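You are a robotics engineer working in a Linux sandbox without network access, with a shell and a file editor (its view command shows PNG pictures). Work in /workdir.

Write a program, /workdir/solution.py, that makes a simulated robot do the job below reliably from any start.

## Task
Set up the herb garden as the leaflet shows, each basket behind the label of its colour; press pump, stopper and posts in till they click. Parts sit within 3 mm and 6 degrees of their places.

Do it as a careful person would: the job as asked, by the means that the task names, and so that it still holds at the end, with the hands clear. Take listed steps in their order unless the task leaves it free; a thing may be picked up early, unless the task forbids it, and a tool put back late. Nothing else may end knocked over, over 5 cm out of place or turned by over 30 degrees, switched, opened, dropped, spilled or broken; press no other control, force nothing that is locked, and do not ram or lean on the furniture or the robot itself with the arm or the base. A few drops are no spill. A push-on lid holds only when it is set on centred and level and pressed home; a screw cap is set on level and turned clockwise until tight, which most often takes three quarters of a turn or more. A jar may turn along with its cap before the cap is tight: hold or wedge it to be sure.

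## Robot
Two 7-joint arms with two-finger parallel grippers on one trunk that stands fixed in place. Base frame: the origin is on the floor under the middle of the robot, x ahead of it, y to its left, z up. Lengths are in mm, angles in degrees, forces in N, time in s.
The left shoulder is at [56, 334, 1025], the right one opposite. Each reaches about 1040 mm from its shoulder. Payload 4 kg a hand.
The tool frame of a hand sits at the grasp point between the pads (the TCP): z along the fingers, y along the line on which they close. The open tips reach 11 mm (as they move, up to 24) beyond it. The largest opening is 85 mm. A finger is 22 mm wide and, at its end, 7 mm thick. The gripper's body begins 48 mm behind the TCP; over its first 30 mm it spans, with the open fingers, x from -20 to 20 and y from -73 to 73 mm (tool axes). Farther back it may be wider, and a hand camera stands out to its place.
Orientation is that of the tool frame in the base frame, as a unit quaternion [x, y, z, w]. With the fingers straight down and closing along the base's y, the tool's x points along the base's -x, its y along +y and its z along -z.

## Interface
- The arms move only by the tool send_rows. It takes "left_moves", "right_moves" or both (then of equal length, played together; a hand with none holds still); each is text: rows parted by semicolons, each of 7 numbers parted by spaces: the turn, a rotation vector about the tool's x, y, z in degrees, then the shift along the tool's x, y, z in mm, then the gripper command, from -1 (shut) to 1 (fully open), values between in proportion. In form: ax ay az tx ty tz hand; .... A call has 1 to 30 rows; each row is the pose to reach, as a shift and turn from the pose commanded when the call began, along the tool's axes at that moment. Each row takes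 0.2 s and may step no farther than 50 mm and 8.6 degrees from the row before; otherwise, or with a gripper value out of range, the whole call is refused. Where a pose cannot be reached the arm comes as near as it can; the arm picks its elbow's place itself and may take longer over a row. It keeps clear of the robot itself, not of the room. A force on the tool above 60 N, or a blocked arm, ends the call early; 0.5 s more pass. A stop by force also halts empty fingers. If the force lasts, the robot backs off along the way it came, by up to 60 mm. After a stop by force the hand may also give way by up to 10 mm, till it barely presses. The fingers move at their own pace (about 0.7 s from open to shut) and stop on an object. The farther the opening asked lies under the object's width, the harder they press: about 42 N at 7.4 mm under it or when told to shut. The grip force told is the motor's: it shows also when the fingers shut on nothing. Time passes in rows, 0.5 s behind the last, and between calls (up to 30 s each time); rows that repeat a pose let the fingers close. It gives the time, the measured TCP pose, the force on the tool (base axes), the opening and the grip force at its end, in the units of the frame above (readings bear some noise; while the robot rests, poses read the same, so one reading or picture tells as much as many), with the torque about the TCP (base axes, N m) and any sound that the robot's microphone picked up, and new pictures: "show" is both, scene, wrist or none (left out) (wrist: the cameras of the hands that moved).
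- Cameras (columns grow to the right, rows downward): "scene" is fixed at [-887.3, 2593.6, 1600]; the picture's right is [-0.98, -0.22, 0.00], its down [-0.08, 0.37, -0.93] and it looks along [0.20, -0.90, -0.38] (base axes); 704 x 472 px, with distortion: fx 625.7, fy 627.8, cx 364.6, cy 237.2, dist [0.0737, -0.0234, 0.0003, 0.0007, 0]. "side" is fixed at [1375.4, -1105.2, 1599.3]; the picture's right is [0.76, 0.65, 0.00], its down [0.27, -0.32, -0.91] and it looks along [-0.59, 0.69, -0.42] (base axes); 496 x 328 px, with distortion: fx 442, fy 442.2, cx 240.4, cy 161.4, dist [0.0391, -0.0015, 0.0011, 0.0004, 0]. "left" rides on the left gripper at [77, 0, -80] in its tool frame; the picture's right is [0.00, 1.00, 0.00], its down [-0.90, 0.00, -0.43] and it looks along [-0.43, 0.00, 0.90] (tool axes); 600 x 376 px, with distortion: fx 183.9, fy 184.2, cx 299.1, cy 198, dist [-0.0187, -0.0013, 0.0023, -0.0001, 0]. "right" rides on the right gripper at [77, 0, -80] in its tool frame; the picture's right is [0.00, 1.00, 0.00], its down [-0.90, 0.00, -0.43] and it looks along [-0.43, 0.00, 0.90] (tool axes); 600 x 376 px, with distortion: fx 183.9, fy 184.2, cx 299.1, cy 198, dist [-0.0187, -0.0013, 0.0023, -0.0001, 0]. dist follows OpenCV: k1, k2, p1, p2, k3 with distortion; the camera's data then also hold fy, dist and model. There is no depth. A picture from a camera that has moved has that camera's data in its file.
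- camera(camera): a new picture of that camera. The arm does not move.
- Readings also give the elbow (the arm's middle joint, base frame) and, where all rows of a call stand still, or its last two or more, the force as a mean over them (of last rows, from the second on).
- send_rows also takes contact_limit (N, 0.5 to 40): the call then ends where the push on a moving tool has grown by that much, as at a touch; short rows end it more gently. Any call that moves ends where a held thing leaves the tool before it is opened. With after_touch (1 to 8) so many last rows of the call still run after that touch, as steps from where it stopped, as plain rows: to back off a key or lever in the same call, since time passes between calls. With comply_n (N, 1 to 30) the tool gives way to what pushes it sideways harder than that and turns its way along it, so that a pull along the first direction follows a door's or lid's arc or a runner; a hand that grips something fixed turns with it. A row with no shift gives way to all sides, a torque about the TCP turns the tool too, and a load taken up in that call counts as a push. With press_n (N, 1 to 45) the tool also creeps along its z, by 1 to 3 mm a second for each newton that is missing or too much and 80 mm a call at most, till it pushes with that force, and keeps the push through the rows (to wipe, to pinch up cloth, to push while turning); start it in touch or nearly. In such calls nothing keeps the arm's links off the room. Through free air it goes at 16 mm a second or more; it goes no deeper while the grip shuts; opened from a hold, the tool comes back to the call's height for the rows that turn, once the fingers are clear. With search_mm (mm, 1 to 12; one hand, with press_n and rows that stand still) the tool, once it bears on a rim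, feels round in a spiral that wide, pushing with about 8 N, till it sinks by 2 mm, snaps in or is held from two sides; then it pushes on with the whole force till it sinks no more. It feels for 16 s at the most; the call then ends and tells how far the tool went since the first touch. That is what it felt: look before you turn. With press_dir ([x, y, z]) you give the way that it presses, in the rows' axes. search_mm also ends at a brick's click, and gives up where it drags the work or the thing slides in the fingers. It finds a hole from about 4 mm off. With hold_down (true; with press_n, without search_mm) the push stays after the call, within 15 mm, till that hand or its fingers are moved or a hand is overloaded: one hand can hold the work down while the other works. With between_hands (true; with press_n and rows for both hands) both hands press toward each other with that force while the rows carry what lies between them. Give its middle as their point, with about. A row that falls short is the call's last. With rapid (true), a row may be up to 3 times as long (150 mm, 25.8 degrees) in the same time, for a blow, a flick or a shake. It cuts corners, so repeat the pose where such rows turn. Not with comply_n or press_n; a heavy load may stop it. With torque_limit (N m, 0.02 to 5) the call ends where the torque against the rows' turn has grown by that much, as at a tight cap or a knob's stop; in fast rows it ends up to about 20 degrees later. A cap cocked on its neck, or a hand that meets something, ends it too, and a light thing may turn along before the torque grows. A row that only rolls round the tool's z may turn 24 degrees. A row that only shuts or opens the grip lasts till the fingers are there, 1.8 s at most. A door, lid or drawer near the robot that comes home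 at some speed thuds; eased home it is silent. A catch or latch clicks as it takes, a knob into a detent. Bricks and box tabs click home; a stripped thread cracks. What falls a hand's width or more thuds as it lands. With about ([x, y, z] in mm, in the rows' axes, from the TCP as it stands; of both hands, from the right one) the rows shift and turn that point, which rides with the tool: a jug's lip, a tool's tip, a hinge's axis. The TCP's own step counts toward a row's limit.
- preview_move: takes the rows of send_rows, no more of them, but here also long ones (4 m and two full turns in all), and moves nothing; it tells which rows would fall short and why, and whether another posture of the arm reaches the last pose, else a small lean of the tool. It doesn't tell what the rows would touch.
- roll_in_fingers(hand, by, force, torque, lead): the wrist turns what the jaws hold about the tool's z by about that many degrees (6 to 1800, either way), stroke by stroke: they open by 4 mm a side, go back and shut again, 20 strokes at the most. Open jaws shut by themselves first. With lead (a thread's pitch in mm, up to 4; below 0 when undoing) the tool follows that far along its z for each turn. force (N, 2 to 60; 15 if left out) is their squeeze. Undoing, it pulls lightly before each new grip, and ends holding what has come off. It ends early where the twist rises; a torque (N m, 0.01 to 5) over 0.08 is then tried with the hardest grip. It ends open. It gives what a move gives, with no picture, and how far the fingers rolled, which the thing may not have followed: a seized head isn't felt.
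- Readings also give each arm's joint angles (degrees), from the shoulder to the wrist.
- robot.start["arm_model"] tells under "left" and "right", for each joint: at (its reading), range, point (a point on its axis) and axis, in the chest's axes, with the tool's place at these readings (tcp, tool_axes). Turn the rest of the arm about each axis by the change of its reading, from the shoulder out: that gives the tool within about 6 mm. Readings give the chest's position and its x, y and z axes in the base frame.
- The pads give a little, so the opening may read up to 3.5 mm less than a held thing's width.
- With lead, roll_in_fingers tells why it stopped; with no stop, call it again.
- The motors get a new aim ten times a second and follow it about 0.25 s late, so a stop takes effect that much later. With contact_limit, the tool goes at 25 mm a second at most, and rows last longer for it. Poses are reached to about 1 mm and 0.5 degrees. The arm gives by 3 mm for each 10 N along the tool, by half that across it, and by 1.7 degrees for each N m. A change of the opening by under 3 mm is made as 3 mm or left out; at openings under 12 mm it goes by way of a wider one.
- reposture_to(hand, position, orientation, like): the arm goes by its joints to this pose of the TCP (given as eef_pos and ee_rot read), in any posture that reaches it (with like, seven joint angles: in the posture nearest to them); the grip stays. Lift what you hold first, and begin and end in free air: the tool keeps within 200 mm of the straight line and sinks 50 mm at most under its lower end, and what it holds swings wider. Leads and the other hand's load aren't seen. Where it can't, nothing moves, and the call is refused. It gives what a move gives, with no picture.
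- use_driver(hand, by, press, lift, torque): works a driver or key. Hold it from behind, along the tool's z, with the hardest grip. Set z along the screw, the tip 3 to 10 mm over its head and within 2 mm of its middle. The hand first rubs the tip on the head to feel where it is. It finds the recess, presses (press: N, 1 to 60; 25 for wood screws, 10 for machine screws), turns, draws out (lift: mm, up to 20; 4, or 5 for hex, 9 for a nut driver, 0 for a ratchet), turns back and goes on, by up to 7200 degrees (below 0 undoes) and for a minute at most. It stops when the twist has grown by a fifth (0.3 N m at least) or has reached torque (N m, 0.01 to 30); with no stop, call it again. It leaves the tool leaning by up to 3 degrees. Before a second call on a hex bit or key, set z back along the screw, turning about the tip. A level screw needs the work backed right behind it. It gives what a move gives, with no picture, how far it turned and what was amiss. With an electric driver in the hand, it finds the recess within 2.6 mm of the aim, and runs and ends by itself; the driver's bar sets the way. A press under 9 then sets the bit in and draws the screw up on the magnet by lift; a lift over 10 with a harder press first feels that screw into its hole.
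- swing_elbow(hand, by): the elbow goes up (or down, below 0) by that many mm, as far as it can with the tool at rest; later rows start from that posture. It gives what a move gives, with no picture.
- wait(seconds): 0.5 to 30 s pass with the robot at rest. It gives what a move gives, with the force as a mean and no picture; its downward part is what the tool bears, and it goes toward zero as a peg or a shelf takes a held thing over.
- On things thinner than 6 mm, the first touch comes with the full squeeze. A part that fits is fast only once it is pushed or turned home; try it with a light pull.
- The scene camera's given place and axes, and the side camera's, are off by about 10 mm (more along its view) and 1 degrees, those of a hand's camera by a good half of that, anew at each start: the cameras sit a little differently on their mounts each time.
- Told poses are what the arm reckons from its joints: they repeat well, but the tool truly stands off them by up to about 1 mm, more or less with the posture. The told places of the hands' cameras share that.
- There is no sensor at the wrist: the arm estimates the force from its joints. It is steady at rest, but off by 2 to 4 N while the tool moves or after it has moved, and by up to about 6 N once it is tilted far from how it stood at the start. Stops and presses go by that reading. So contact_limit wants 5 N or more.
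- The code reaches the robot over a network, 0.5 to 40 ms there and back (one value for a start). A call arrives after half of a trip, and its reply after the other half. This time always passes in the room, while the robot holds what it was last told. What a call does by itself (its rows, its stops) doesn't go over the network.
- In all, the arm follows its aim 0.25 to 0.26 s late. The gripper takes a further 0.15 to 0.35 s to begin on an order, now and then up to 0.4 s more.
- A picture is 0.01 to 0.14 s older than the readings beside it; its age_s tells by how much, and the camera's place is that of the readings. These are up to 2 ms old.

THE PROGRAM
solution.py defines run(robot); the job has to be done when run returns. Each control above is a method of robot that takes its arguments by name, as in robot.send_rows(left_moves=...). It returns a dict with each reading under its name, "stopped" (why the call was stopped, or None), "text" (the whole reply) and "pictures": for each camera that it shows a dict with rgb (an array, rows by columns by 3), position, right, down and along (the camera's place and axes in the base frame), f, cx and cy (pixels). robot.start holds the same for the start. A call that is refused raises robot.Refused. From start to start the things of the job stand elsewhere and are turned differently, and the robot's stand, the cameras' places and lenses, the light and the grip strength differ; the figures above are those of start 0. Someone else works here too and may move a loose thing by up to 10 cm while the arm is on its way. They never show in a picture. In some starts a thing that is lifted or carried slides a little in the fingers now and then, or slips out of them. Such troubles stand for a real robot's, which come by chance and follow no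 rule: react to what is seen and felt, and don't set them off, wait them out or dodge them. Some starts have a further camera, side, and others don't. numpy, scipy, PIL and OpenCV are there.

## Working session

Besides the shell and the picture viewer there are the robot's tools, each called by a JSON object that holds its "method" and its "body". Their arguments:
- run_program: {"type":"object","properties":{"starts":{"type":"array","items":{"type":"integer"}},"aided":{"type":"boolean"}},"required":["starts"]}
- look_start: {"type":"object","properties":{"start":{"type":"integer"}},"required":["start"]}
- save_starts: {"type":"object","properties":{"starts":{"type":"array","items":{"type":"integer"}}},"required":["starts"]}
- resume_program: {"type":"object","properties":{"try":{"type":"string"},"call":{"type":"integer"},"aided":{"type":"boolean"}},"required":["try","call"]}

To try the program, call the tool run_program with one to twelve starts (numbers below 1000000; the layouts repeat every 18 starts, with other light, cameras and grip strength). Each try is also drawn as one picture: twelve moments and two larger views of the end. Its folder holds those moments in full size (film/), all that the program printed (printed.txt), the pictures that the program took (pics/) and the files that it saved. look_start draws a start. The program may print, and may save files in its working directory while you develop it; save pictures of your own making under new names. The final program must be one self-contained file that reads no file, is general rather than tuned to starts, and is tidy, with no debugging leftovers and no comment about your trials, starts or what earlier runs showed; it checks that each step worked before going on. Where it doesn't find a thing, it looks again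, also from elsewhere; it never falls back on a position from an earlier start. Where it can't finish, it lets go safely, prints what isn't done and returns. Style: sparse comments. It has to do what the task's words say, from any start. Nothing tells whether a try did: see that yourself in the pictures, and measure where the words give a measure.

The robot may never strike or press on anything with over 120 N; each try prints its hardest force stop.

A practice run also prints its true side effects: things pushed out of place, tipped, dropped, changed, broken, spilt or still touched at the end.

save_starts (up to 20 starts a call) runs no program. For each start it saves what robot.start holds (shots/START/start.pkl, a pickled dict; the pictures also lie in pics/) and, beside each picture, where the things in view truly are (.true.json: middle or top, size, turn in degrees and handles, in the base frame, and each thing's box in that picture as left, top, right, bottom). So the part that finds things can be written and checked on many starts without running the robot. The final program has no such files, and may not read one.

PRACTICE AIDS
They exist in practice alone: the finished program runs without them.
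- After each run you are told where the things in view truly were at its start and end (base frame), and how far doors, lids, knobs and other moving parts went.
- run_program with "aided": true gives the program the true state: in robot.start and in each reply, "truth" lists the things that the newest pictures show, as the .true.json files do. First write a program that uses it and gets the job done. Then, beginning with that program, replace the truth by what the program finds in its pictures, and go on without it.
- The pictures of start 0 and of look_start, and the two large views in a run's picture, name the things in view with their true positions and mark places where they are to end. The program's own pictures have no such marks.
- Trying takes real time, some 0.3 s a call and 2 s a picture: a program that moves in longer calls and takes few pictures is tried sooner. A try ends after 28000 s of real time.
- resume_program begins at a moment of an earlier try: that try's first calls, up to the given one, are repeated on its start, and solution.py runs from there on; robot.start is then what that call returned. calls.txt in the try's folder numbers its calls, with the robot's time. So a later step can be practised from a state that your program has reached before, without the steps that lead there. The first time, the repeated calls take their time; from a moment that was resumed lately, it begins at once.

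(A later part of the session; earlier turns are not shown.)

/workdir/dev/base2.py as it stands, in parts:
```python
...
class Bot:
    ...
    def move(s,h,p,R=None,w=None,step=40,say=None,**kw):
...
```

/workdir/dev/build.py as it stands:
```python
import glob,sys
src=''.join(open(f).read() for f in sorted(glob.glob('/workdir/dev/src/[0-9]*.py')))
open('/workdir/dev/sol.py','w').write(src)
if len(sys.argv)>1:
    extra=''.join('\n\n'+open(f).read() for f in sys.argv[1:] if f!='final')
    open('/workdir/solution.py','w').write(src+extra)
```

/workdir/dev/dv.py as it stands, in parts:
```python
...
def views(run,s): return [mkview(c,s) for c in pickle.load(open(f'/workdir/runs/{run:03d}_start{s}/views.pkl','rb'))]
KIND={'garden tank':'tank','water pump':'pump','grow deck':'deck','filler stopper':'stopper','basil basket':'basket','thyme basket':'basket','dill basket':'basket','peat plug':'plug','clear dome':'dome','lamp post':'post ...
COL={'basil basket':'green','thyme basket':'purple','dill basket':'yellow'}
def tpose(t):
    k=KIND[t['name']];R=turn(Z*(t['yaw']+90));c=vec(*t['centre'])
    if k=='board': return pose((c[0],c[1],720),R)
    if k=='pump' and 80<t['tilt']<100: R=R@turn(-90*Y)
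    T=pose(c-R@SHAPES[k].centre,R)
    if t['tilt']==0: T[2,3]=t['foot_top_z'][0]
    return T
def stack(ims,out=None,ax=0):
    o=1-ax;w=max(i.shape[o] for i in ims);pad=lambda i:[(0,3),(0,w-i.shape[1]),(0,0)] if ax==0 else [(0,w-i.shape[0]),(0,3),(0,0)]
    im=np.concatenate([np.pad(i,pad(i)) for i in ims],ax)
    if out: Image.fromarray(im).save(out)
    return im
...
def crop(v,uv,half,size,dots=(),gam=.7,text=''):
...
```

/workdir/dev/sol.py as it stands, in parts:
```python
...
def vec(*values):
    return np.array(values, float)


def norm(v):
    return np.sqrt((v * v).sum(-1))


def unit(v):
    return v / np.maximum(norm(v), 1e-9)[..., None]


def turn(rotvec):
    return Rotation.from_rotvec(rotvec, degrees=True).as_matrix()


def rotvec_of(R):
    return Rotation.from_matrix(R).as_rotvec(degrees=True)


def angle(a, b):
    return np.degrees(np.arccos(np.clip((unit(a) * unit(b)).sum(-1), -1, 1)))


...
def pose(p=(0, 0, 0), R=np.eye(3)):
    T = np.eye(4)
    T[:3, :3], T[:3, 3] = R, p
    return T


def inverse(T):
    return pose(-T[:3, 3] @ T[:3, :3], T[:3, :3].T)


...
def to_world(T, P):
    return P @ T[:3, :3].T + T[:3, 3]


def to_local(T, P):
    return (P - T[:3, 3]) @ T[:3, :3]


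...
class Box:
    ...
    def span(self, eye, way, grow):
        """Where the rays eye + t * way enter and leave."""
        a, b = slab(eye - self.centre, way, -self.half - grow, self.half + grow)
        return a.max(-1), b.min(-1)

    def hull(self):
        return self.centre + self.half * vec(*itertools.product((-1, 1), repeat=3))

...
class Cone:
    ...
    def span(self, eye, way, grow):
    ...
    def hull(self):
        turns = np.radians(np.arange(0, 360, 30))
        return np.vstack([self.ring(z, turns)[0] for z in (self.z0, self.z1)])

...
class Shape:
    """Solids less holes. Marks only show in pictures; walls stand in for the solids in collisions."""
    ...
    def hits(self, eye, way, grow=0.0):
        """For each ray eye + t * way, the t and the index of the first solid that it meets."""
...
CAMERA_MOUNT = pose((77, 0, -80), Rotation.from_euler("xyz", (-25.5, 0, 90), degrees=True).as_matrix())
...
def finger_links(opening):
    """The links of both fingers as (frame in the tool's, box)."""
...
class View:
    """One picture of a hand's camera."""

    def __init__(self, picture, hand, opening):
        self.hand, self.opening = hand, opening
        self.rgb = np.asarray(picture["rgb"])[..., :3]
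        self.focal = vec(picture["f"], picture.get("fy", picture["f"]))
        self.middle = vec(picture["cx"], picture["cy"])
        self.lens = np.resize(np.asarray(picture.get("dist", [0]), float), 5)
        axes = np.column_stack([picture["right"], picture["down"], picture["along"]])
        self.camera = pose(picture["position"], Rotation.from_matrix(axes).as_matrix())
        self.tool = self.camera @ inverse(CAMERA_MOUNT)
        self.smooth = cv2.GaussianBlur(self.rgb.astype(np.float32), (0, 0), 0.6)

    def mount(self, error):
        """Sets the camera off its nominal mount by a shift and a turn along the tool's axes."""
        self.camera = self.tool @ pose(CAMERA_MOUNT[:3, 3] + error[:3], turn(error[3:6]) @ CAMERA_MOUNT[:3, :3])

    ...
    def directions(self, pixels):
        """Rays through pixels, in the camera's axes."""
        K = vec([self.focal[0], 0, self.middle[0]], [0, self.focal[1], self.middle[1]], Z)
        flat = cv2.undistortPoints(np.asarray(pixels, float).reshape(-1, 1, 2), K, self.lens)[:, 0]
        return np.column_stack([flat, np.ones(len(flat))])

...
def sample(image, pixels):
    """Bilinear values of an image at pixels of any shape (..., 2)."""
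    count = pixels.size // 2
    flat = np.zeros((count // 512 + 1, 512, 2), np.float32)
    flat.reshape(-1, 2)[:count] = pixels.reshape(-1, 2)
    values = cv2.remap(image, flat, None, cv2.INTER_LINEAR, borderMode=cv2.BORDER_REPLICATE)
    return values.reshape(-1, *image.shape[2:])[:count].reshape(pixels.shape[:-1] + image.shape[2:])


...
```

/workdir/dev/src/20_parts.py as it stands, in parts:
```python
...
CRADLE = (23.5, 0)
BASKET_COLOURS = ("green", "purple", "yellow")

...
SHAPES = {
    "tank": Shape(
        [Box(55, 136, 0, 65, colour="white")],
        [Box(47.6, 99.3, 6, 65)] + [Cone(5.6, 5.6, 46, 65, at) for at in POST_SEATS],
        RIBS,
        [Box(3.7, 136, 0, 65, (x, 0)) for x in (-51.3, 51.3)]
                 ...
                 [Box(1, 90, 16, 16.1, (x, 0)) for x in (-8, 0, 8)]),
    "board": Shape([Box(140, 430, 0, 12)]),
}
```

View /workdir/tmp/a.png

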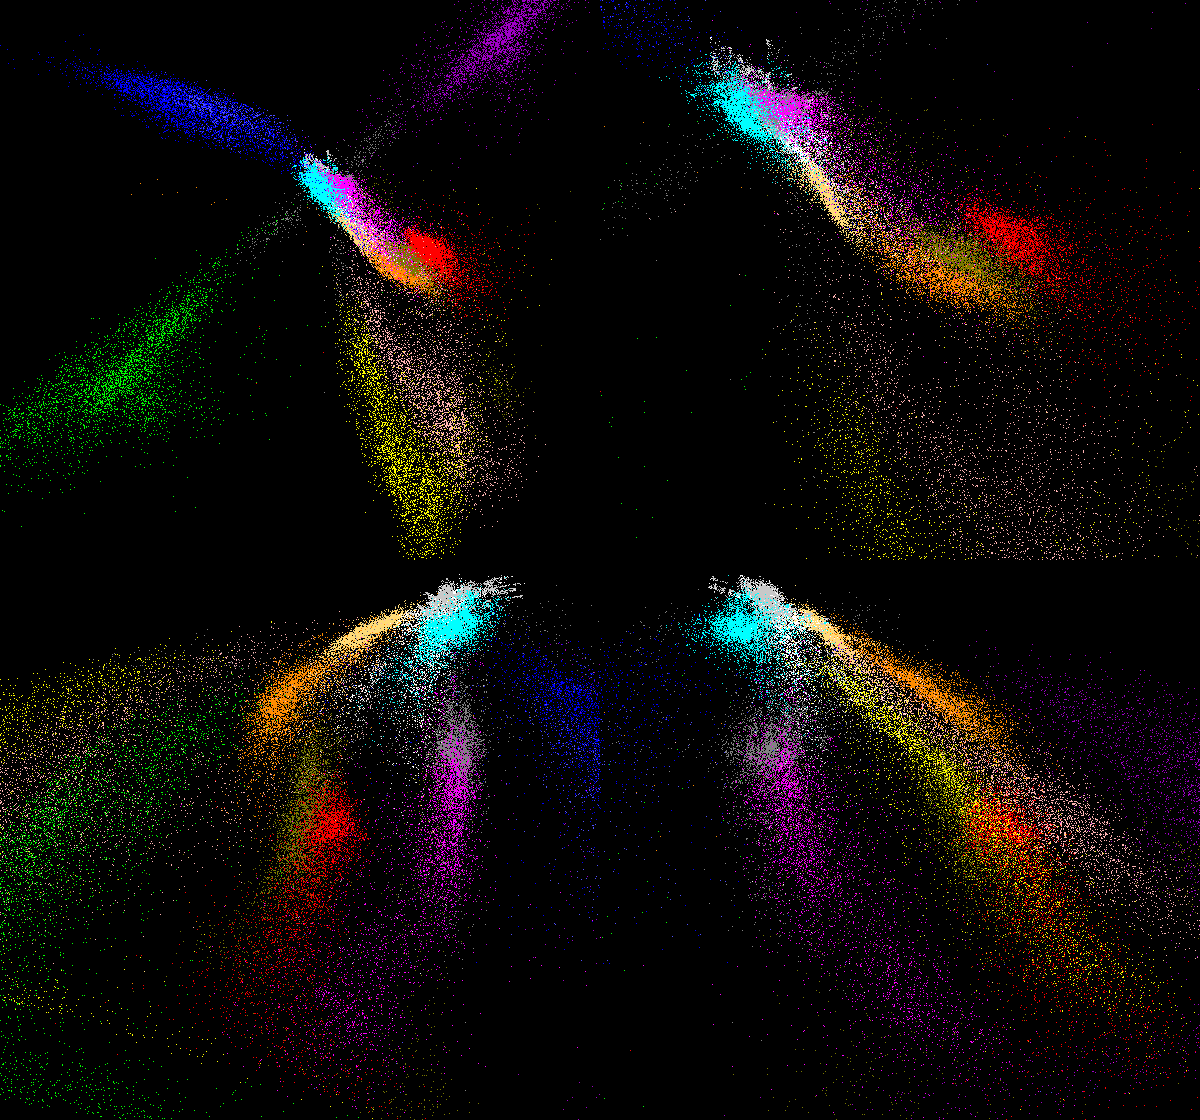

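```bash
cd /workdir; python - <<'E'
s=open('dev/src/20_parts.py').read()
s=s.replace('''    "board": Shape([Box(140, 430, 0, 12)]),
}
''','''    "board": Shape([Box(140, 430, 0, 12)] + [Cone(13.5, 13.5, 12, 23, at) for at in RINGS]
                   + [Cone(13, 13, 12, 30, at) for at in HOLDERS],
                   [Cone(10, 10, 12, 23, at) for at in RINGS] + [Cone(6, 6, 12, 30, at) for at in HOLDERS]),
}
ROUND = ("stopper", "basket", "plug", "dome", "post")


class Part:
    def __init__(self, kind, colour=None, T=None):
        self.kind, self.colour, self.T = kind, colour, T
        self.shape = SHAPES[kind]
        self.name = f"{colour} {kind}" if colour else kind
        self.placed = False

    def at(self, T):
        return Part(self.kind, self.colour, T)

    @property
    def centre(self):
        return to_world(self.T, self.shape.centre)

    @property
    def colours(self):
        return [solid.colour or self.colour for solid in self.shape.solids]

    def distance(self, P):
        return self.shape.distance(to_local(self.T, P))

    def hides(self, eye, P, grow=1.5):
        eye = to_local(self.T, eye)
        return self.shape.hits(eye, to_local(self.T, P) - eye, grow)[0] < 1
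''').replace('BASKET_COLOURS =','RINGS = [(15, -195), (15, -260), (15, -325)]\nHOLDERS = [(15, -398), (90, -398)]\nBASKET_COLOURS =')
open('dev/src/20_parts.py','w').write(s)
E
cat > dev/src/40_view.py <<'E'


# ---------------------------------------------------------------- pictures

BOARD_RGB = vec(220, 200, 158)


def above(value, limit, soft):
    return np.clip(0.5 + (value - limit) / (2 * soft), 0, 1)


# By log lightness, log red / green and log blue / green, in a picture balanced on the board.
COLOUR_RULES = {
    "green": lambda l, r, b: above(-r, 0.15, 0.12) * above(-b, 0.3, 0.15),
    "purple": lambda l, r, b: above(r, 0.18, 0.1) * above(b, 0.2, 0.15),
    "blue": lambda l, r, b: above(-r, 0.16, 0.1) * above(b, 0.12, 0.1),
    "yellow": lambda l, r, b: above(-b, 0.7, 0.15) * above(r, -0.05, 0.1),
    "gold": lambda l, r, b: above(-b, 0.62, 0.15) * above(r, 0.1, 0.1),
    "brown": lambda l, r, b: above(-l, -4.6, 0.2) * above(r, 0.22, 0.08) * above(r + b, -0.13, 0.08) * above(-b, 0.05, 0.1),
    "black": lambda l, r, b: above(-l, -4.75, 0.25) * above(-np.abs(r), -0.24 - 0.15 * (l < 3.6), 0.08) * above(b, -0.45, 0.15),
    "grey": lambda l, r, b: above(-l, -5.1, 0.15) * above(-np.abs(r), -0.15, 0.07) * above(-np.abs(b), -0.2, 0.08),
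    "white": lambda l, r, b: above(l, 4.85, 0.2) * above(b + 0.3 * np.maximum(5.3 - l, 0), -0.12, 0.06) * above(-np.abs(r), -0.2, 0.08),
    "clear": lambda l, r, b: above(l, 4.85, 0.2) * above(-np.abs(b - 0.03), -0.2, 0.06) * above(-np.abs(r + 0.08), -0.12, 0.04),
}


def sample(image, pixels):
    """Bilinear values of an image at pixels of any shape (..., 2)."""
    count = pixels.size // 2
    flat = np.zeros((count // 512 + 1, 512, 2), np.float32)
    flat.reshape(-1, 2)[:count] = pixels.reshape(-1, 2)
    values = cv2.remap(image, flat, None, cv2.INTER_LINEAR, borderMode=cv2.BORDER_REPLICATE)
    return values.reshape(-1, *image.shape[2:])[:count].reshape(pixels.shape[:-1] + image.shape[2:])


class View:
    """One picture of a hand's camera."""

    def __init__(self, picture, hand, opening):
        self.hand, self.opening = hand, opening
        self.rgb = np.asarray(picture["rgb"])[..., :3]
        self.focal = vec(picture["f"], picture.get("fy", picture["f"]))
        self.middle = vec(picture["cx"], picture["cy"])
        self.lens = np.resize(np.asarray(picture.get("dist", [0]), float), 5)
        axes = np.column_stack([picture["right"], picture["down"], picture["along"]])
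        self.camera = pose(picture["position"], Rotation.from_matrix(axes).as_matrix())
        self.tool = self.camera @ inverse(CAMERA_MOUNT)
        self.smooth = cv2.GaussianBlur(self.rgb.astype(np.float32), (0, 0), 0.6)
        self.links = finger_links(opening)
        self.gain = np.ones(3)
        self.maps = {}

    def mount(self, error):
        """Sets the camera off its nominal mount by a shift and a turn along the tool's axes."""
        self.camera = self.tool @ pose(CAMERA_MOUNT[:3, 3] + error[:3], turn(error[3:6]) @ CAMERA_MOUNT[:3, :3])

    @property
    def eye(self):
        return self.camera[:3, 3]

    def project(self, P):
        q = to_local(self.camera, P)
        depth = np.maximum(q[..., 2], 1e-3)
        a, b = np.clip(q[..., 0] / depth, -2.6, 2.6), np.clip(q[..., 1] / depth, -2, 2)
        k1, k2, p1, p2, _ = self.lens
        r = a * a + b * b
        k = 1 + k1 * r + k2 * r * r
        flat = np.stack([a * k + 2 * p1 * a * b + p2 * (r + 2 * a * a),
                         b * k + p1 * (r + 2 * b * b) + 2 * p2 * a * b], -1)
        return flat * self.focal + self.middle

    def directions(self, pixels):
        """Rays through pixels, in the camera's axes."""
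        K = vec([self.focal[0], 0, self.middle[0]], [0, self.focal[1], self.middle[1]], Z)
        flat = cv2.undistortPoints(np.asarray(pixels, float).reshape(-1, 1, 2), K, self.lens)[:, 0]
        return np.column_stack([flat, np.ones(len(flat))])

    def framed(self, pixels, border=2):
        return ((pixels >= border) & (pixels <= vec(*self.rgb.shape[1::-1]) - 1 - border)).all(-1)

    def behind_fingers(self, P, grow=1.0):
        eye = to_local(self.tool, self.eye)
        way = to_local(self.tool, P) - eye
        hidden = np.zeros(P.shape[:-1], bool)
        for frame, box in self.links:
            t0, t1 = box.span(to_local(frame, eye), way @ frame[:3, :3], grow)
            hidden |= (t0 < t1) & (t0 < 1) & (t1 > 0)
        return hidden

    def sees(self, P, others=()):
        seen = self.framed(self.project(P))
        if seen.any():
            Q = P[seen]
            hidden = self.behind_fingers(Q)
            way = unit(Q - self.eye)
            for part in others:
                near = norm(np.cross(way, part.centre - self.eye)) < part.shape.radius + 3
                if near.any():
                    hidden[near] |= part.hides(self.eye, Q[near])
            seen[seen] = ~hidden
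        return seen

    def unhidden(self, parts):
        """The mask of the pixels that show neither the fingers nor these parts."""
        mask = np.ones(self.rgb.shape[:2], np.float32)
        solids = [(self.tool @ frame, box) for frame, box in self.links]
        for T, solid in solids + [(p.T, s) for p in parts for s in p.shape.solids]:
            corners = to_world(T, solid.hull())
            points = (corners[:, None] + np.linspace(0, 1, 5)[:, None, None, None] * (corners - corners[:, None]))
            points = points.reshape(-1, 3)
            points = points[to_local(self.camera, points)[:, 2] > 5]
            if len(points) > 2:
                outline = cv2.convexHull(np.round(self.project(points)).astype(np.int32))
                cv2.fillConvexPoly(mask, outline, 0)
        mask[[0, -1]] = mask[:, [0, -1]] = 0
        return cv2.erode(mask, np.ones((3, 3)))

    def balance(self, board_points, others, fallback):
        """Scales the colours so that the bare board has its usual one."""
        rgb = sample(self.smooth, self.project(board_points[self.sees(board_points, others)]))
        _, red, blue = self.features(rgb)
        rgb = rgb[(np.abs(red - 0.12) < 0.2) & (np.abs(blue + 0.3) < 0.24)]
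        self.gain, self.maps = fallback, {}
        if len(rgb) >= 12:
            self.gain = BOARD_RGB / np.median(rgb[rgb.sum(1) >= np.percentile(rgb.sum(1), 25)], axis=0)

    @staticmethod
    def features(rgb):
        q = np.log(rgb + 10)
        return q.mean(-1), q[..., 0] - q[..., 1], q[..., 2] - q[..., 1]

    def likeness(self, colour):
        """For each pixel, from 0 to 1, how well it matches the colour."""
        if colour not in self.maps:
            rule = COLOUR_RULES.get(colour, lambda l, r, b: np.ones_like(l))
            self.maps[colour] = rule(*self.features(self.smooth * self.gain)).astype(np.float32)
        return self.maps[colour]
E
cat > dev/src/50_fit.py <<'E'


# ---------------------------------------------------------------- fitting a part to pictures

def own_edges(shape, eye, step):
    """The edges seen from eye: points, tangents, the outside's side (+1, -1 or 0) and the solid."""
    lines = [s.edges(eye, step) for s in shape.solids + shape.holes + shape.marks]
    P, tangent = np.vstack([p for p, _ in lines]), np.vstack([t for _, t in lines])
    way = P - eye
    seen = (shape.hits(eye, way, -0.3)[0] > 1) & (np.abs(angle(way, tangent) - 90) < 78)
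    P, tangent, way = P[seen], tangent[seen], way[seen]
    across = unit(np.cross(way, tangent))
    (t_left, left), (t_right, right) = (shape.hits(eye, way + 0.5 * side * across) for side in (1, -1))
    side = np.isinf(t_left).astype(int) - np.isinf(t_right)
    seen = np.isfinite(np.minimum(t_left, t_right))
    return P[seen], tangent[seen], side[seen], np.where(t_left < t_right, left, right)[seen]


class Edges:
    """A part's expected edges in some pictures, and the steps of colour found across them."""

    def __init__(self, part, views, others, reach):
        offsets = np.arange(-reach - 2, reach + 2.1, 0.5)
        rows = [self.in_view(part, view, others, offsets) for view in views]
        self.slope, self.offset, self.strength, self.outer, self.view = (
            np.concatenate(column) for column in zip(*[(*row, np.full(len(row[0]), i)) for i, row in enumerate(rows)]))

    @staticmethod
    def in_view(part, view, others, offsets):
        shape, T = part.shape, part.T
        step = max(2.2 * norm(part.centre - view.eye) / view.focal[0], shape.radius / 30)
        P, tangent, side, solid = own_edges(shape, to_local(T, view.eye), step)
        P, tangent = to_world(T, P), tangent @ T[:3, :3].T
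        keep = view.sees(P, others) & ((side != 0) | (part.kind != "dome"))
        P, tangent, side, solid = P[keep], tangent[keep], side[keep], solid[keep]
        pixel = view.project(P)
        jacobian = np.stack([view.project(P + 0.1 * axis) - pixel for axis in (X, Y, Z)], -1) / 0.1
        along = unit(np.einsum("nij,nj->ni", jacobian, tangent))
        normal = along[:, ::-1] * [-1, 1] * np.where(side == 0, 1, side)[:, None]
        line = pixel[:, None] + offsets[:, None] * normal[:, None]
        rgb = sum(sample(view.smooth, line + k * along[:, None]) for k in (-0.8, 0, 0.8)) / 3
        change = norm(rgb[:, 4:-2] - rgb[:, 2:-4])
        before, peak, after = change[:, :-2], change[:, 1:-1], change[:, 2:]
        is_peak = (peak > before) & (peak >= after)
        offset = offsets[4:-4] + 0.25 * (before - after) / np.minimum(before - 2 * peak + after, -1e-6) * is_peak
        match = np.zeros(line.shape[:2])
        for i, colour in enumerate(part.colours):
            match[solid == i] = sample(view.likeness(colour), line[solid == i])
        inner, outer = match[:, :-8], match[:, 8:]
        gate = np.where(side[:, None] == 0, np.maximum(inner, outer), inner)
        faint = 2 + 0.04 * rgb[:, 4:-4].mean(-1)
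        strength = is_peak * peak ** 2 / (peak ** 2 + faint ** 2) * (0.15 + 0.85 * gate)
        strength *= np.sqrt(peak / np.maximum(peak.max(1, keepdims=True, initial=0), 1e-6))
        push = np.einsum("ni,nij->nj", normal, jacobian)
        slope = np.hstack([push, np.radians(np.cross(P - part.centre, push))])
        return slope, offset, strength, side != 0

    def agreement(self, move=np.zeros(6), width=0.7):
        miss = self.offset - (self.slope @ move)[:, None]
        return self.strength * np.exp(-0.5 * (miss / width) ** 2), miss


def moved(part, move):
    """The part's pose after a shift and a turn about its middle."""
    R = turn(move[3:])
    return pose(part.centre + move[:3] + R @ (part.T[:3, 3] - part.centre), R @ part.T[:3, :3])


def freedom(shift=(0, 0, 0), tilt=(0, 0, 0), R=np.eye(3)):
    """Columns: the shifts and turns along R's axes by which a pose is in doubt."""
    return np.kron(np.eye(2), R) * np.r_[shift, tilt]


def refine(part, views, others, doubt, widths=(2.5, 1.3, 0.7)):
    """The part, moved so that its edges lie on those in the pictures, and how well they do."""
    total = np.zeros(doubt.shape[1])
    for width in widths:
        edges = Edges(part, views, others, int(2 * width + 2))
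        slope, step = edges.slope @ doubt, np.zeros(len(total))
        for _ in range(6):
            weight, miss = edges.agreement(doubt @ step, width)
            weight /= (weight.sum(1, keepdims=True) + 0.15) * 3 * width ** 2
            stiffness = (slope.T * weight.sum(1)) @ slope + np.eye(len(step))
            step += np.linalg.solve(stiffness, slope.T @ (weight * miss).sum(1) - total - step)
        total += step
        part = part.at(moved(part, doubt @ step))
    best = edges.agreement(doubt @ step)[0].max(1, initial=0)
    part.count = len(best)
    part.score = np.average(np.r_[best, 0], weights=np.r_[np.where(edges.outer, 1, 0.4), 2])
    part.spread = np.sqrt(np.diag(doubt @ np.linalg.inv(stiffness) @ doubt.T))
    return part
E
cat >> dev/dv.py <<'E'
def overlay(v,kind,T,size=300,text='',step=None,others=()):
    sh=SHAPES[kind];P,t,o,_=own_edges(sh,to_local(T,v.eye),step or max(2.5,sh.radius/15));P=to_world(T,P);k=v.sees(P,others)
    uv=v.project(P);h=v.project(to_world(T,sh.hull));c=(h.min(0)+h.max(0))/2
    return crop(v,c,min(np.ptp(h,axis=0).max()*.6+3,300),size,[(uv[k&(o!=0)],(255,0,0)),(uv[k&(o==0)],(0,255,255))],text=text)
def scene(V):
    tr={}
    for v in V:
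        for t in v.truth or []: tr[(t['name'],tuple(t['centre']))]=t
    out=[]
    for t in tr.values():
        if t['name'] in KIND:
            p=Part(KIND[t['name']],COL.get(t['name']),tpose(t));p.truth=t;out.append(p)
    return out
def balance(V,S):
    B=[p for p in S if p.kind=='board'][0];g=np.stack(np.meshgrid(np.arange(-130,131,13.),np.arange(-420,421,20.),[12.]),-1).reshape(-1,3)
    last={}
    for v in V: v.balance(to_world(B.T,g),[p for p in S if p is not B],last.get(v.hand,np.ones(3)));last[v.hand]=v.gain
SURV=[(9,s) for s in(0,1,3,4,7,8,11,13,15,17)]
E
cat > dev/t_fit.py <<'E'
from dv import *
rng=np.random.default_rng(0);res={}
for run,s in SURV:
    V=views(run,s);S=scene(V);balance(V,S)
    for p in S:
        if p.truth['tilt'] not in(0,90) or (p.kind=='plug' and p.truth['tilt']): continue
        q=p.at(moved(p,rng.normal(size=6)*[2,2,2,2,2,2]));t=time.time()
        r=refine(q,V,[o for o in S if o is not p],freedom((5,5,5),(8,8,8)))
        e=np.r_[r.centre-p.centre,angle(r.T[:3,2],p.T[:3,2]),0 if p.kind in ROUND else rotvec_of(r.T[:3,:3]@p.T[:3,:3].T)[2],r.score,time.time()-t]
        res.setdefault(p.kind,[]).append(e)
for k,e in res.items():
    e=np.array(e);print(k.ljust(8),'mean',e.mean(0),'sd',e.std(0)[:6],'max',abs(e).max(0)[:5],'minscore %.2f'%e[:,5].min())
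E
time python dev/t_fit.py
```

```text
deck     mean [ 0.34  0.28 -0.4   0.39 -0.18  0.58  0.46] sd [0.85 0.89 0.29 0.24 0.23 0.04] max [1.69 1.45 1.09 0.92 0.56] minscore 0.48
basket   mean [ 0.41  0.06 -0.58  0.84  0.    0.63  0.27] sd [0.9  1.11 0.53 0.28 0.   0.05] max [1.74 2.43 1.38 1.43 0.  ] minscore 0.53
plug     mean [ 0.36  0.31 -0.78  1.09  0.    0.69  0.14] sd [0.82 1.16 0.81 0.77 0.   0.06] max [1.56 2.78 2.4  3.02 0.  ] minscore 0.59
dome     mean [ 0.27  0.19 -0.42  2.35  0.    0.61  0.18] sd [0.73 1.01 0.56 1.63 0.   0.08] max [1.19 2.31 1.56 6.27 0.  ] minscore 0.45
bar      mean [ 0.67  0.31 -0.75  0.91 -0.15  0.71  0.39] sd [0.42 0.74 0.26 1.09 0.17 0.06] max [1.35 1.46 1.33 3.15 0.43] minscore 0.60
pump     mean [ 0.42  0.26 -1.86  2.06 -0.93  0.55  0.37] sd [0.75 0.64 0.49 0.82 0.84 0.06] max [1.71 1.19 2.76 3.45 2.52] minscore 0.45
stopper  mean [ 0.51  0.33 -1.06  2.24  0.    0.72  0.13] sd [0.68 0.78 0.39 0.6  0.   0.05] max [1.45 1.33 1.75 3.15 0.  ] minscore 0.61
post     mean [ 0.28 -0.06 -0.16  0.35  0.    0.52  0.26] sd [0.85 1.18 2.39 0.16 0.   0.06] max [1.47 2.1  7.72 0.64 0.  ] minscore 0.42
board    mean [ 0.26  0.25 -0.42  0.44 -0.17  0.65  0.47] sd [0.52 1.05 1.19 0.58 0.4  0.14] max [0.82 2.42 2.52 1.67 1.35] minscore 0.29
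tank     mean [ 0.14  0.25 -0.27  0.32 -0.01  0.63  0.33] sd [0.77 0.86 0.42 0.1  0.05 0.04] max [1.31 1.64 0.75 0.46 0.09] minscore 0.54
real	0m43.517s
user	0m42.784s
sys	0m0.787s
```

```bash
cd /workdir && ls -la dev dev/src && cat dev/build.py && cat dev/src/10_geometry.py dev/src/20_parts.py
```

```text
dev:
total 128
drwxr-xr-x 3 agent agent  4096 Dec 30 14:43 .
drwxr-xr-x 8 agent agent  4096 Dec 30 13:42 ..
-rw-r--r-- 1 agent agent  2328 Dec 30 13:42 ba.py
-rw-r--r-- 1 agent agent   627 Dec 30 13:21 ba0.py
-rw-r--r-- 1 agent agent  1582 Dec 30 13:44 ba2.py
-rw-r--r-- 1 agent agent  1495 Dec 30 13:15 base0.py
-rw-r--r-- 1 agent agent  2437 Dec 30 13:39 base1.py
-rw-r--r-- 1 agent agent  3804 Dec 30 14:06 base2.py
-rw-r--r-- 1 agent agent   295 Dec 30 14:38 build.py
-rw-r--r-- 1 agent agent  1928 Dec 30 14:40 colstat.py
-rw-r--r-- 1 agent agent   828 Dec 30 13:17 cu.py
-rw-r--r-- 1 agent agent  3547 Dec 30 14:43 dv.py
-rw-r--r-- 1 agent agent   894 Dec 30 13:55 e1.py
-rw-r--r-- 1 agent agent  1010 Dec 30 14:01 e2.py
-rw-r--r-- 1 agent agent  1738 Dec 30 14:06 e3.py
-rw-r--r-- 1 agent agent  1397 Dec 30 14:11 e4.py
-rw-r--r-- 1 agent agent  1434 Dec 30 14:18 e5.py
-rw-r--r-- 1 agent agent  1002 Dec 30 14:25 e6.py
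-rw-r--r-- 1 agent agent  4353 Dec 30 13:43 fing.py
-rw-r--r-- 1 agent agent  2429 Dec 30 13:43 fing2.py
-rw-r--r-- 1 agent agent  3159 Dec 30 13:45 fing3.py
-rw-r--r-- 1 agent agent  1691 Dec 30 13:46 meas.py
-rw-r--r-- 1 agent agent   494 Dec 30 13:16 mont.py
-rw-r--r-- 1 agent agent 22843 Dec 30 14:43 sol.py
drwxr-xr-x 2 agent agent  4096 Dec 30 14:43 src
-rw-r--r-- 1 agent agent   709 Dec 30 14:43 t_fit.py

dev/src:
total 40
drwxr-xr-x 2 agent agent 4096 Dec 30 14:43 .
drwxr-xr-x 3 agent agent 4096 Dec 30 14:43 ..
-rw-r--r-- 1 agent agent 6661 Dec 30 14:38 10_geometry.py
-rw-r--r-- 1 agent agent 3276 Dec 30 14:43 20_parts.py
-rw-r--r-- 1 agent agent 1326 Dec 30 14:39 30_hand.py
-rw-r--r-- 1 agent agent 6598 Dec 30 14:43 40_view.py
-rw-r--r-- 1 agent agent 4982 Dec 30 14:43 50_fit.py
import glob,sys
src=''.join(open(f).read() for f in sorted(glob.glob('/workdir/dev/src/[0-9]*.py')))
open('/workdir/dev/sol.py','w').write(src)
if len(sys.argv)>1:
    extra=''.join('\n\n'+open(f).read() for f in sys.argv[1:] if f!='final')
    open('/workdir/solution.py','w').write(src+extra)
"""Sets up the herb garden: pump, deck, stopper, baskets, plugs, domes, posts, light bar.

Units are mm, degrees and N. Poses are 4x4 matrices. A part's own frame has its origin
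in the middle of its foot and, in the finished garden, the axes of the tank.
"""
import itertools

import cv2
import numpy as np
from scipy import ndimage
from scipy.optimize import least_squares
from scipy.spatial.transform import Rotation

X, Y, Z = np.eye(3)
HANDS = ("left", "right")


# ---------------------------------------------------------------- geometry

def vec(*values):
    return np.array(values, float)


def norm(v):
    return np.sqrt((v * v).sum(-1))


def unit(v):
    return v / np.maximum(norm(v), 1e-9)[..., None]


def turn(rotvec):
    return Rotation.from_rotvec(rotvec, degrees=True).as_matrix()


def rotvec_of(R):
    return Rotation.from_matrix(R).as_rotvec(degrees=True)


def angle(a, b):
    return np.degrees(np.arccos(np.clip((unit(a) * unit(b)).sum(-1), -1, 1)))


def swing(a, b):
    """The shortest rotation that takes direction a to direction b."""
    axis = np.cross(a, b)
    return turn((unit(axis) if norm(axis) > 1e-9 else Y) * angle(a, b))


def pose(p=(0, 0, 0), R=np.eye(3)):
    T = np.eye(4)
    T[:3, :3], T[:3, 3] = R, p
    return T


def inverse(T):
    return pose(-T[:3, 3] @ T[:3, :3], T[:3, :3].T)


def shifted(T, by):
    return pose(T[:3, 3] + by, T[:3, :3])


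def to_world(T, P):
    return P @ T[:3, :3].T + T[:3, 3]


def to_local(T, P):
    return (P - T[:3, 3]) @ T[:3, :3]


def spread(a, b, step):
    n = max(int(round(abs(b - a) / step)), 1)
    return a + (b - a) * (np.arange(n) + 0.5) / n


def slab(origin, way, low, high):
    way = np.where(np.abs(way) < 1e-9, 1e-9, way)
    a, b = (low - origin) / way, (high - origin) / way
    return np.minimum(a, b), np.maximum(a, b)


class Box:
    def __init__(self, half_x, half_y, z0, z1, at=(0, 0), colour=None):
        self.centre = vec(*at, (z0 + z1) / 2)
        self.half = vec(half_x, half_y, (z1 - z0) / 2)
        self.colour = colour

    def distance(self, P):
        q = np.abs(P - self.centre) - self.half
        return norm(np.maximum(q, 0)) + np.minimum(q.max(-1), 0)

    def span(self, eye, way, grow):
        """Where the rays eye + t * way enter and leave."""
        a, b = slab(eye - self.centre, way, -self.half - grow, self.half + grow)
        return a.max(-1), b.min(-1)

    def hull(self):
        return self.centre + self.half * vec(*itertools.product((-1, 1), repeat=3))

    def edges(self, eye, step):
        points, tangents = [], []
        for i, a, b in itertools.product(range(3), (-1, 1), (-1, 1)):
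            if self.half[i] > 2.5:
                along = spread(1.5 - self.half[i], self.half[i] - 1.5, step)
                start = self.centre + np.roll([0, a, b], i) * self.half
                points.append(start + np.outer(along, np.eye(3)[i]))
                tangents.append(np.tile(np.eye(3)[i], (len(along), 1)))
        return np.vstack(points), np.vstack(tangents)


class Cone:
    def __init__(self, r0, r1, z0, z1, at=(0, 0), colour=None):
        self.r0, self.r1, self.z0, self.z1 = r0, r1, z0, z1
        self.at = vec(*at, 0)
        self.slope = (r1 - r0) / (z1 - z0)
        self.colour = colour

    def radius(self, z):
        return self.r0 + self.slope * (z - self.z0)

    def distance(self, P):
        z = P[..., 2]
        r = np.hypot(P[..., 0] - self.at[0], P[..., 1] - self.at[1])
        a = r - self.radius(np.clip(z, self.z0, self.z1))
        b = np.maximum(self.z0 - z, z - self.z1)
        return np.hypot(np.maximum(a, 0), np.maximum(b, 0)) + np.minimum(np.maximum(a, b), 0)

    def span(self, eye, way, grow):
        o = eye - self.at
        t0, t1 = slab(o[..., 2], way[..., 2], self.z0 - grow, self.z1 + grow)
        r, dr = self.radius(o[..., 2]) + grow, self.slope * way[..., 2]
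        a = way[..., 0] ** 2 + way[..., 1] ** 2 - dr ** 2
        a = np.where(np.abs(a) < 1e-9, 1e-9, a)
        b = way[..., 0] * o[..., 0] + way[..., 1] * o[..., 1] - r * dr
        root = b * b - a * (o[..., 0] ** 2 + o[..., 1] ** 2 - r * r)
        width = np.sqrt(np.maximum(root, 0)) / np.abs(a)
        near, far = -b / a - width, -b / a + width
        enter = np.where(a > 0, near, np.where(dr > 0, far, -np.inf))
        leave = np.where(a > 0, far, np.where(dr > 0, np.inf, near))
        return np.maximum(t0, enter), np.minimum(t1, leave)

    def ring(self, z, turns):
        out = np.stack([np.cos(turns), np.sin(turns), 0 * turns], -1)
        return self.at + self.radius(z) * out + z * Z, np.cross(Z, out)

    def hull(self):
        turns = np.radians(np.arange(0, 360, 30))
        return np.vstack([self.ring(z, turns)[0] for z in (self.z0, self.z1)])

    def edges(self, eye, step):
        lines = [self.ring(z, spread(0, 2 * np.pi, min(step / self.radius(z), 0.5)))
                 for z in (self.z0, self.z1)]
        e = eye - self.at
        ratio = self.radius(e[2]) / max(np.hypot(e[0], e[1]), 1e-6)
        if abs(ratio) < 1:
            z = spread(self.z0, self.z1, step)
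            for side in (-1, 1):
                t = np.arctan2(e[1], e[0]) + side * np.arccos(ratio)
                out = vec(np.cos(t), np.sin(t), 0)
                lines.append((self.at + np.outer(self.radius(z), out) + np.outer(z, Z),
                              np.tile(unit(Z + self.slope * out), (len(z), 1))))
        return np.vstack([p for p, _ in lines]), np.vstack([t for _, t in lines])


class Shape:
    """Solids less holes. Marks only show in pictures; walls stand in for the solids in collisions."""

    def __init__(self, solids, holes=(), marks=(), walls=None):
        self.solids, self.holes, self.marks = list(solids), list(holes), list(marks)
        self.walls = walls or self.solids
        self.hull = np.vstack([s.hull() for s in self.solids])
        self.centre = (self.hull.min(0) + self.hull.max(0)) / 2
        self.size = np.ptp(self.hull, axis=0)
        self.radius = norm(self.hull - self.centre).max()

    def distance(self, P):
        return np.min([s.distance(P) for s in self.walls], axis=0)

    def hits(self, eye, way, grow=0.0):
        """For each ray eye + t * way, the t and the index of the first solid that it meets."""
        gaps = [h.span(eye, way, 0.05 + abs(grow)) for h in self.holes]
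        first = []
        for solid in self.solids:
            t0, t1 = solid.span(eye, way, grow)
            for a, b in gaps + gaps[:1]:
                t0 = np.where((a <= t0) & (t0 < b), b, t0)
            first.append(np.where((t0 < t1) & (t1 > 0), t0, np.inf))
        return np.min(first, axis=0), np.argmin(first, axis=0)


# ---------------------------------------------------------------- the kit

TABLE_Z, BOARD_Z = 720.0, 732.0
POST_SEATS = [(0, 119), (0, -119)]
BASKET_SEATS = [(-14, 64), (-14, 0), (-14, -64)]
FILLER_SEAT = (30, -64)
CRADLE = (23.5, 0)
RINGS = [(15, -195), (15, -260), (15, -325)]
HOLDERS = [(15, -398), (90, -398)]
BASKET_COLOURS = ("green", "purple", "yellow")

RIBS = ([Box(1.5, 16, 6, 10, (CRADLE[0] + x, 0), "black") for x in (-15.3, 15.3)]
        + [Box(11, 1.5, 6, 10, (CRADLE[0], y), "black") for y in (-22.3, 22.3)])
SHAPES = {
    "tank": Shape(
        [Box(55, 136, 0, 65, colour="white")],
        [Box(47.6, 99.3, 6, 65)] + [Cone(5.6, 5.6, 46, 65, at) for at in POST_SEATS],
        RIBS,
        [Box(3.7, 136, 0, 65, (x, 0)) for x in (-51.3, 51.3)]
        + [Box(55, 18.4, 0, 65, (0, y)) for y in (-117.7, 117.7)] + [Box(55, 136, 0, 6)] + RIBS),
    "pump": Shape([Box(13, 20, 0, 26, colour="black"), Cone(3.5, 3.5, 26, 36, colour="blue")]),
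    "deck": Shape(
        [Box(53, 104, 7, 11, colour="grey"), Box(46.6, 98.3, 0, 7, colour="grey"),
         Box(5, 25, 11, 29, (30, 0), "grey")],
        [Box(43.6, 95.3, 0, 7), Cone(10.2, 10.2, 7, 11, FILLER_SEAT)]
        + [Cone(16.5, 16.5, 7, 11, at) for at in BASKET_SEATS],
        [Box(6, 21, 11, 11.1, (-44, y)) for _, y in BASKET_SEATS]),
    "stopper": Shape([Cone(9.5, 9.5, 0, 6, colour="blue"), Cone(14, 14, 6, 9, colour="blue"),
                      Cone(7.1, 7.1, 9, 23, colour="blue")]),
    "basket": Shape([Cone(12, 15.3, 0, 36), Cone(22.5, 22.5, 36, 39), Cone(18.4, 18.4, 39, 49)],
                    [Cone(10, 14.5, 4, 49)]),
    "plug": Shape([Cone(8.5, 11.8, 0, 47, colour="brown")]),
    "dome": Shape([Cone(22.3, 22.3, 0, 21, colour="clear"), Cone(22.3, 19, 21, 26, colour="clear"),
                   Cone(19, 11, 26, 30, colour="clear")]),
    "post": Shape([Cone(4.7, 4.7, 0, 18, colour="black"), Cone(7.5, 7.5, 18, 121, colour="metal"),
                   Cone(4, 4, 121, 132, colour="gold"), Cone(4, 1.2, 132, 138, colour="gold")]),
    "bar": Shape([Box(22, 135, 0, 16, colour="white")], [Cone(5.3, 5.3, 0, 16, at) for at in POST_SEATS],
                 [Box(1, 90, 16, 16.1, (x, 0)) for x in (-8, 0, 8)]),
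    "board": Shape([Box(140, 430, 0, 12)] + [Cone(13.5, 13.5, 12, 23, at) for at in RINGS]
                   + [Cone(13, 13, 12, 30, at) for at in HOLDERS],
                   [Cone(10, 10, 12, 23, at) for at in RINGS] + [Cone(6, 6, 12, 30, at) for at in HOLDERS]),
}
ROUND = ("stopper", "basket", "plug", "dome", "post")


class Part:
    def __init__(self, kind, colour=None, T=None):
        self.kind, self.colour, self.T = kind, colour, T
        self.shape = SHAPES[kind]
        self.name = f"{colour} {kind}" if colour else kind
        self.placed = False

    def at(self, T):
        return Part(self.kind, self.colour, T)

    @property
    def centre(self):
        return to_world(self.T, self.shape.centre)

    @property
    def colours(self):
        return [solid.colour or self.colour for solid in self.shape.solids]

    def distance(self, P):
        return self.shape.distance(to_local(self.T, P))

    def hides(self, eye, P, grow=1.5):
        eye = to_local(self.T, eye)
        return self.shape.hits(eye, to_local(self.T, P) - eye, grow)[0] < 1
```

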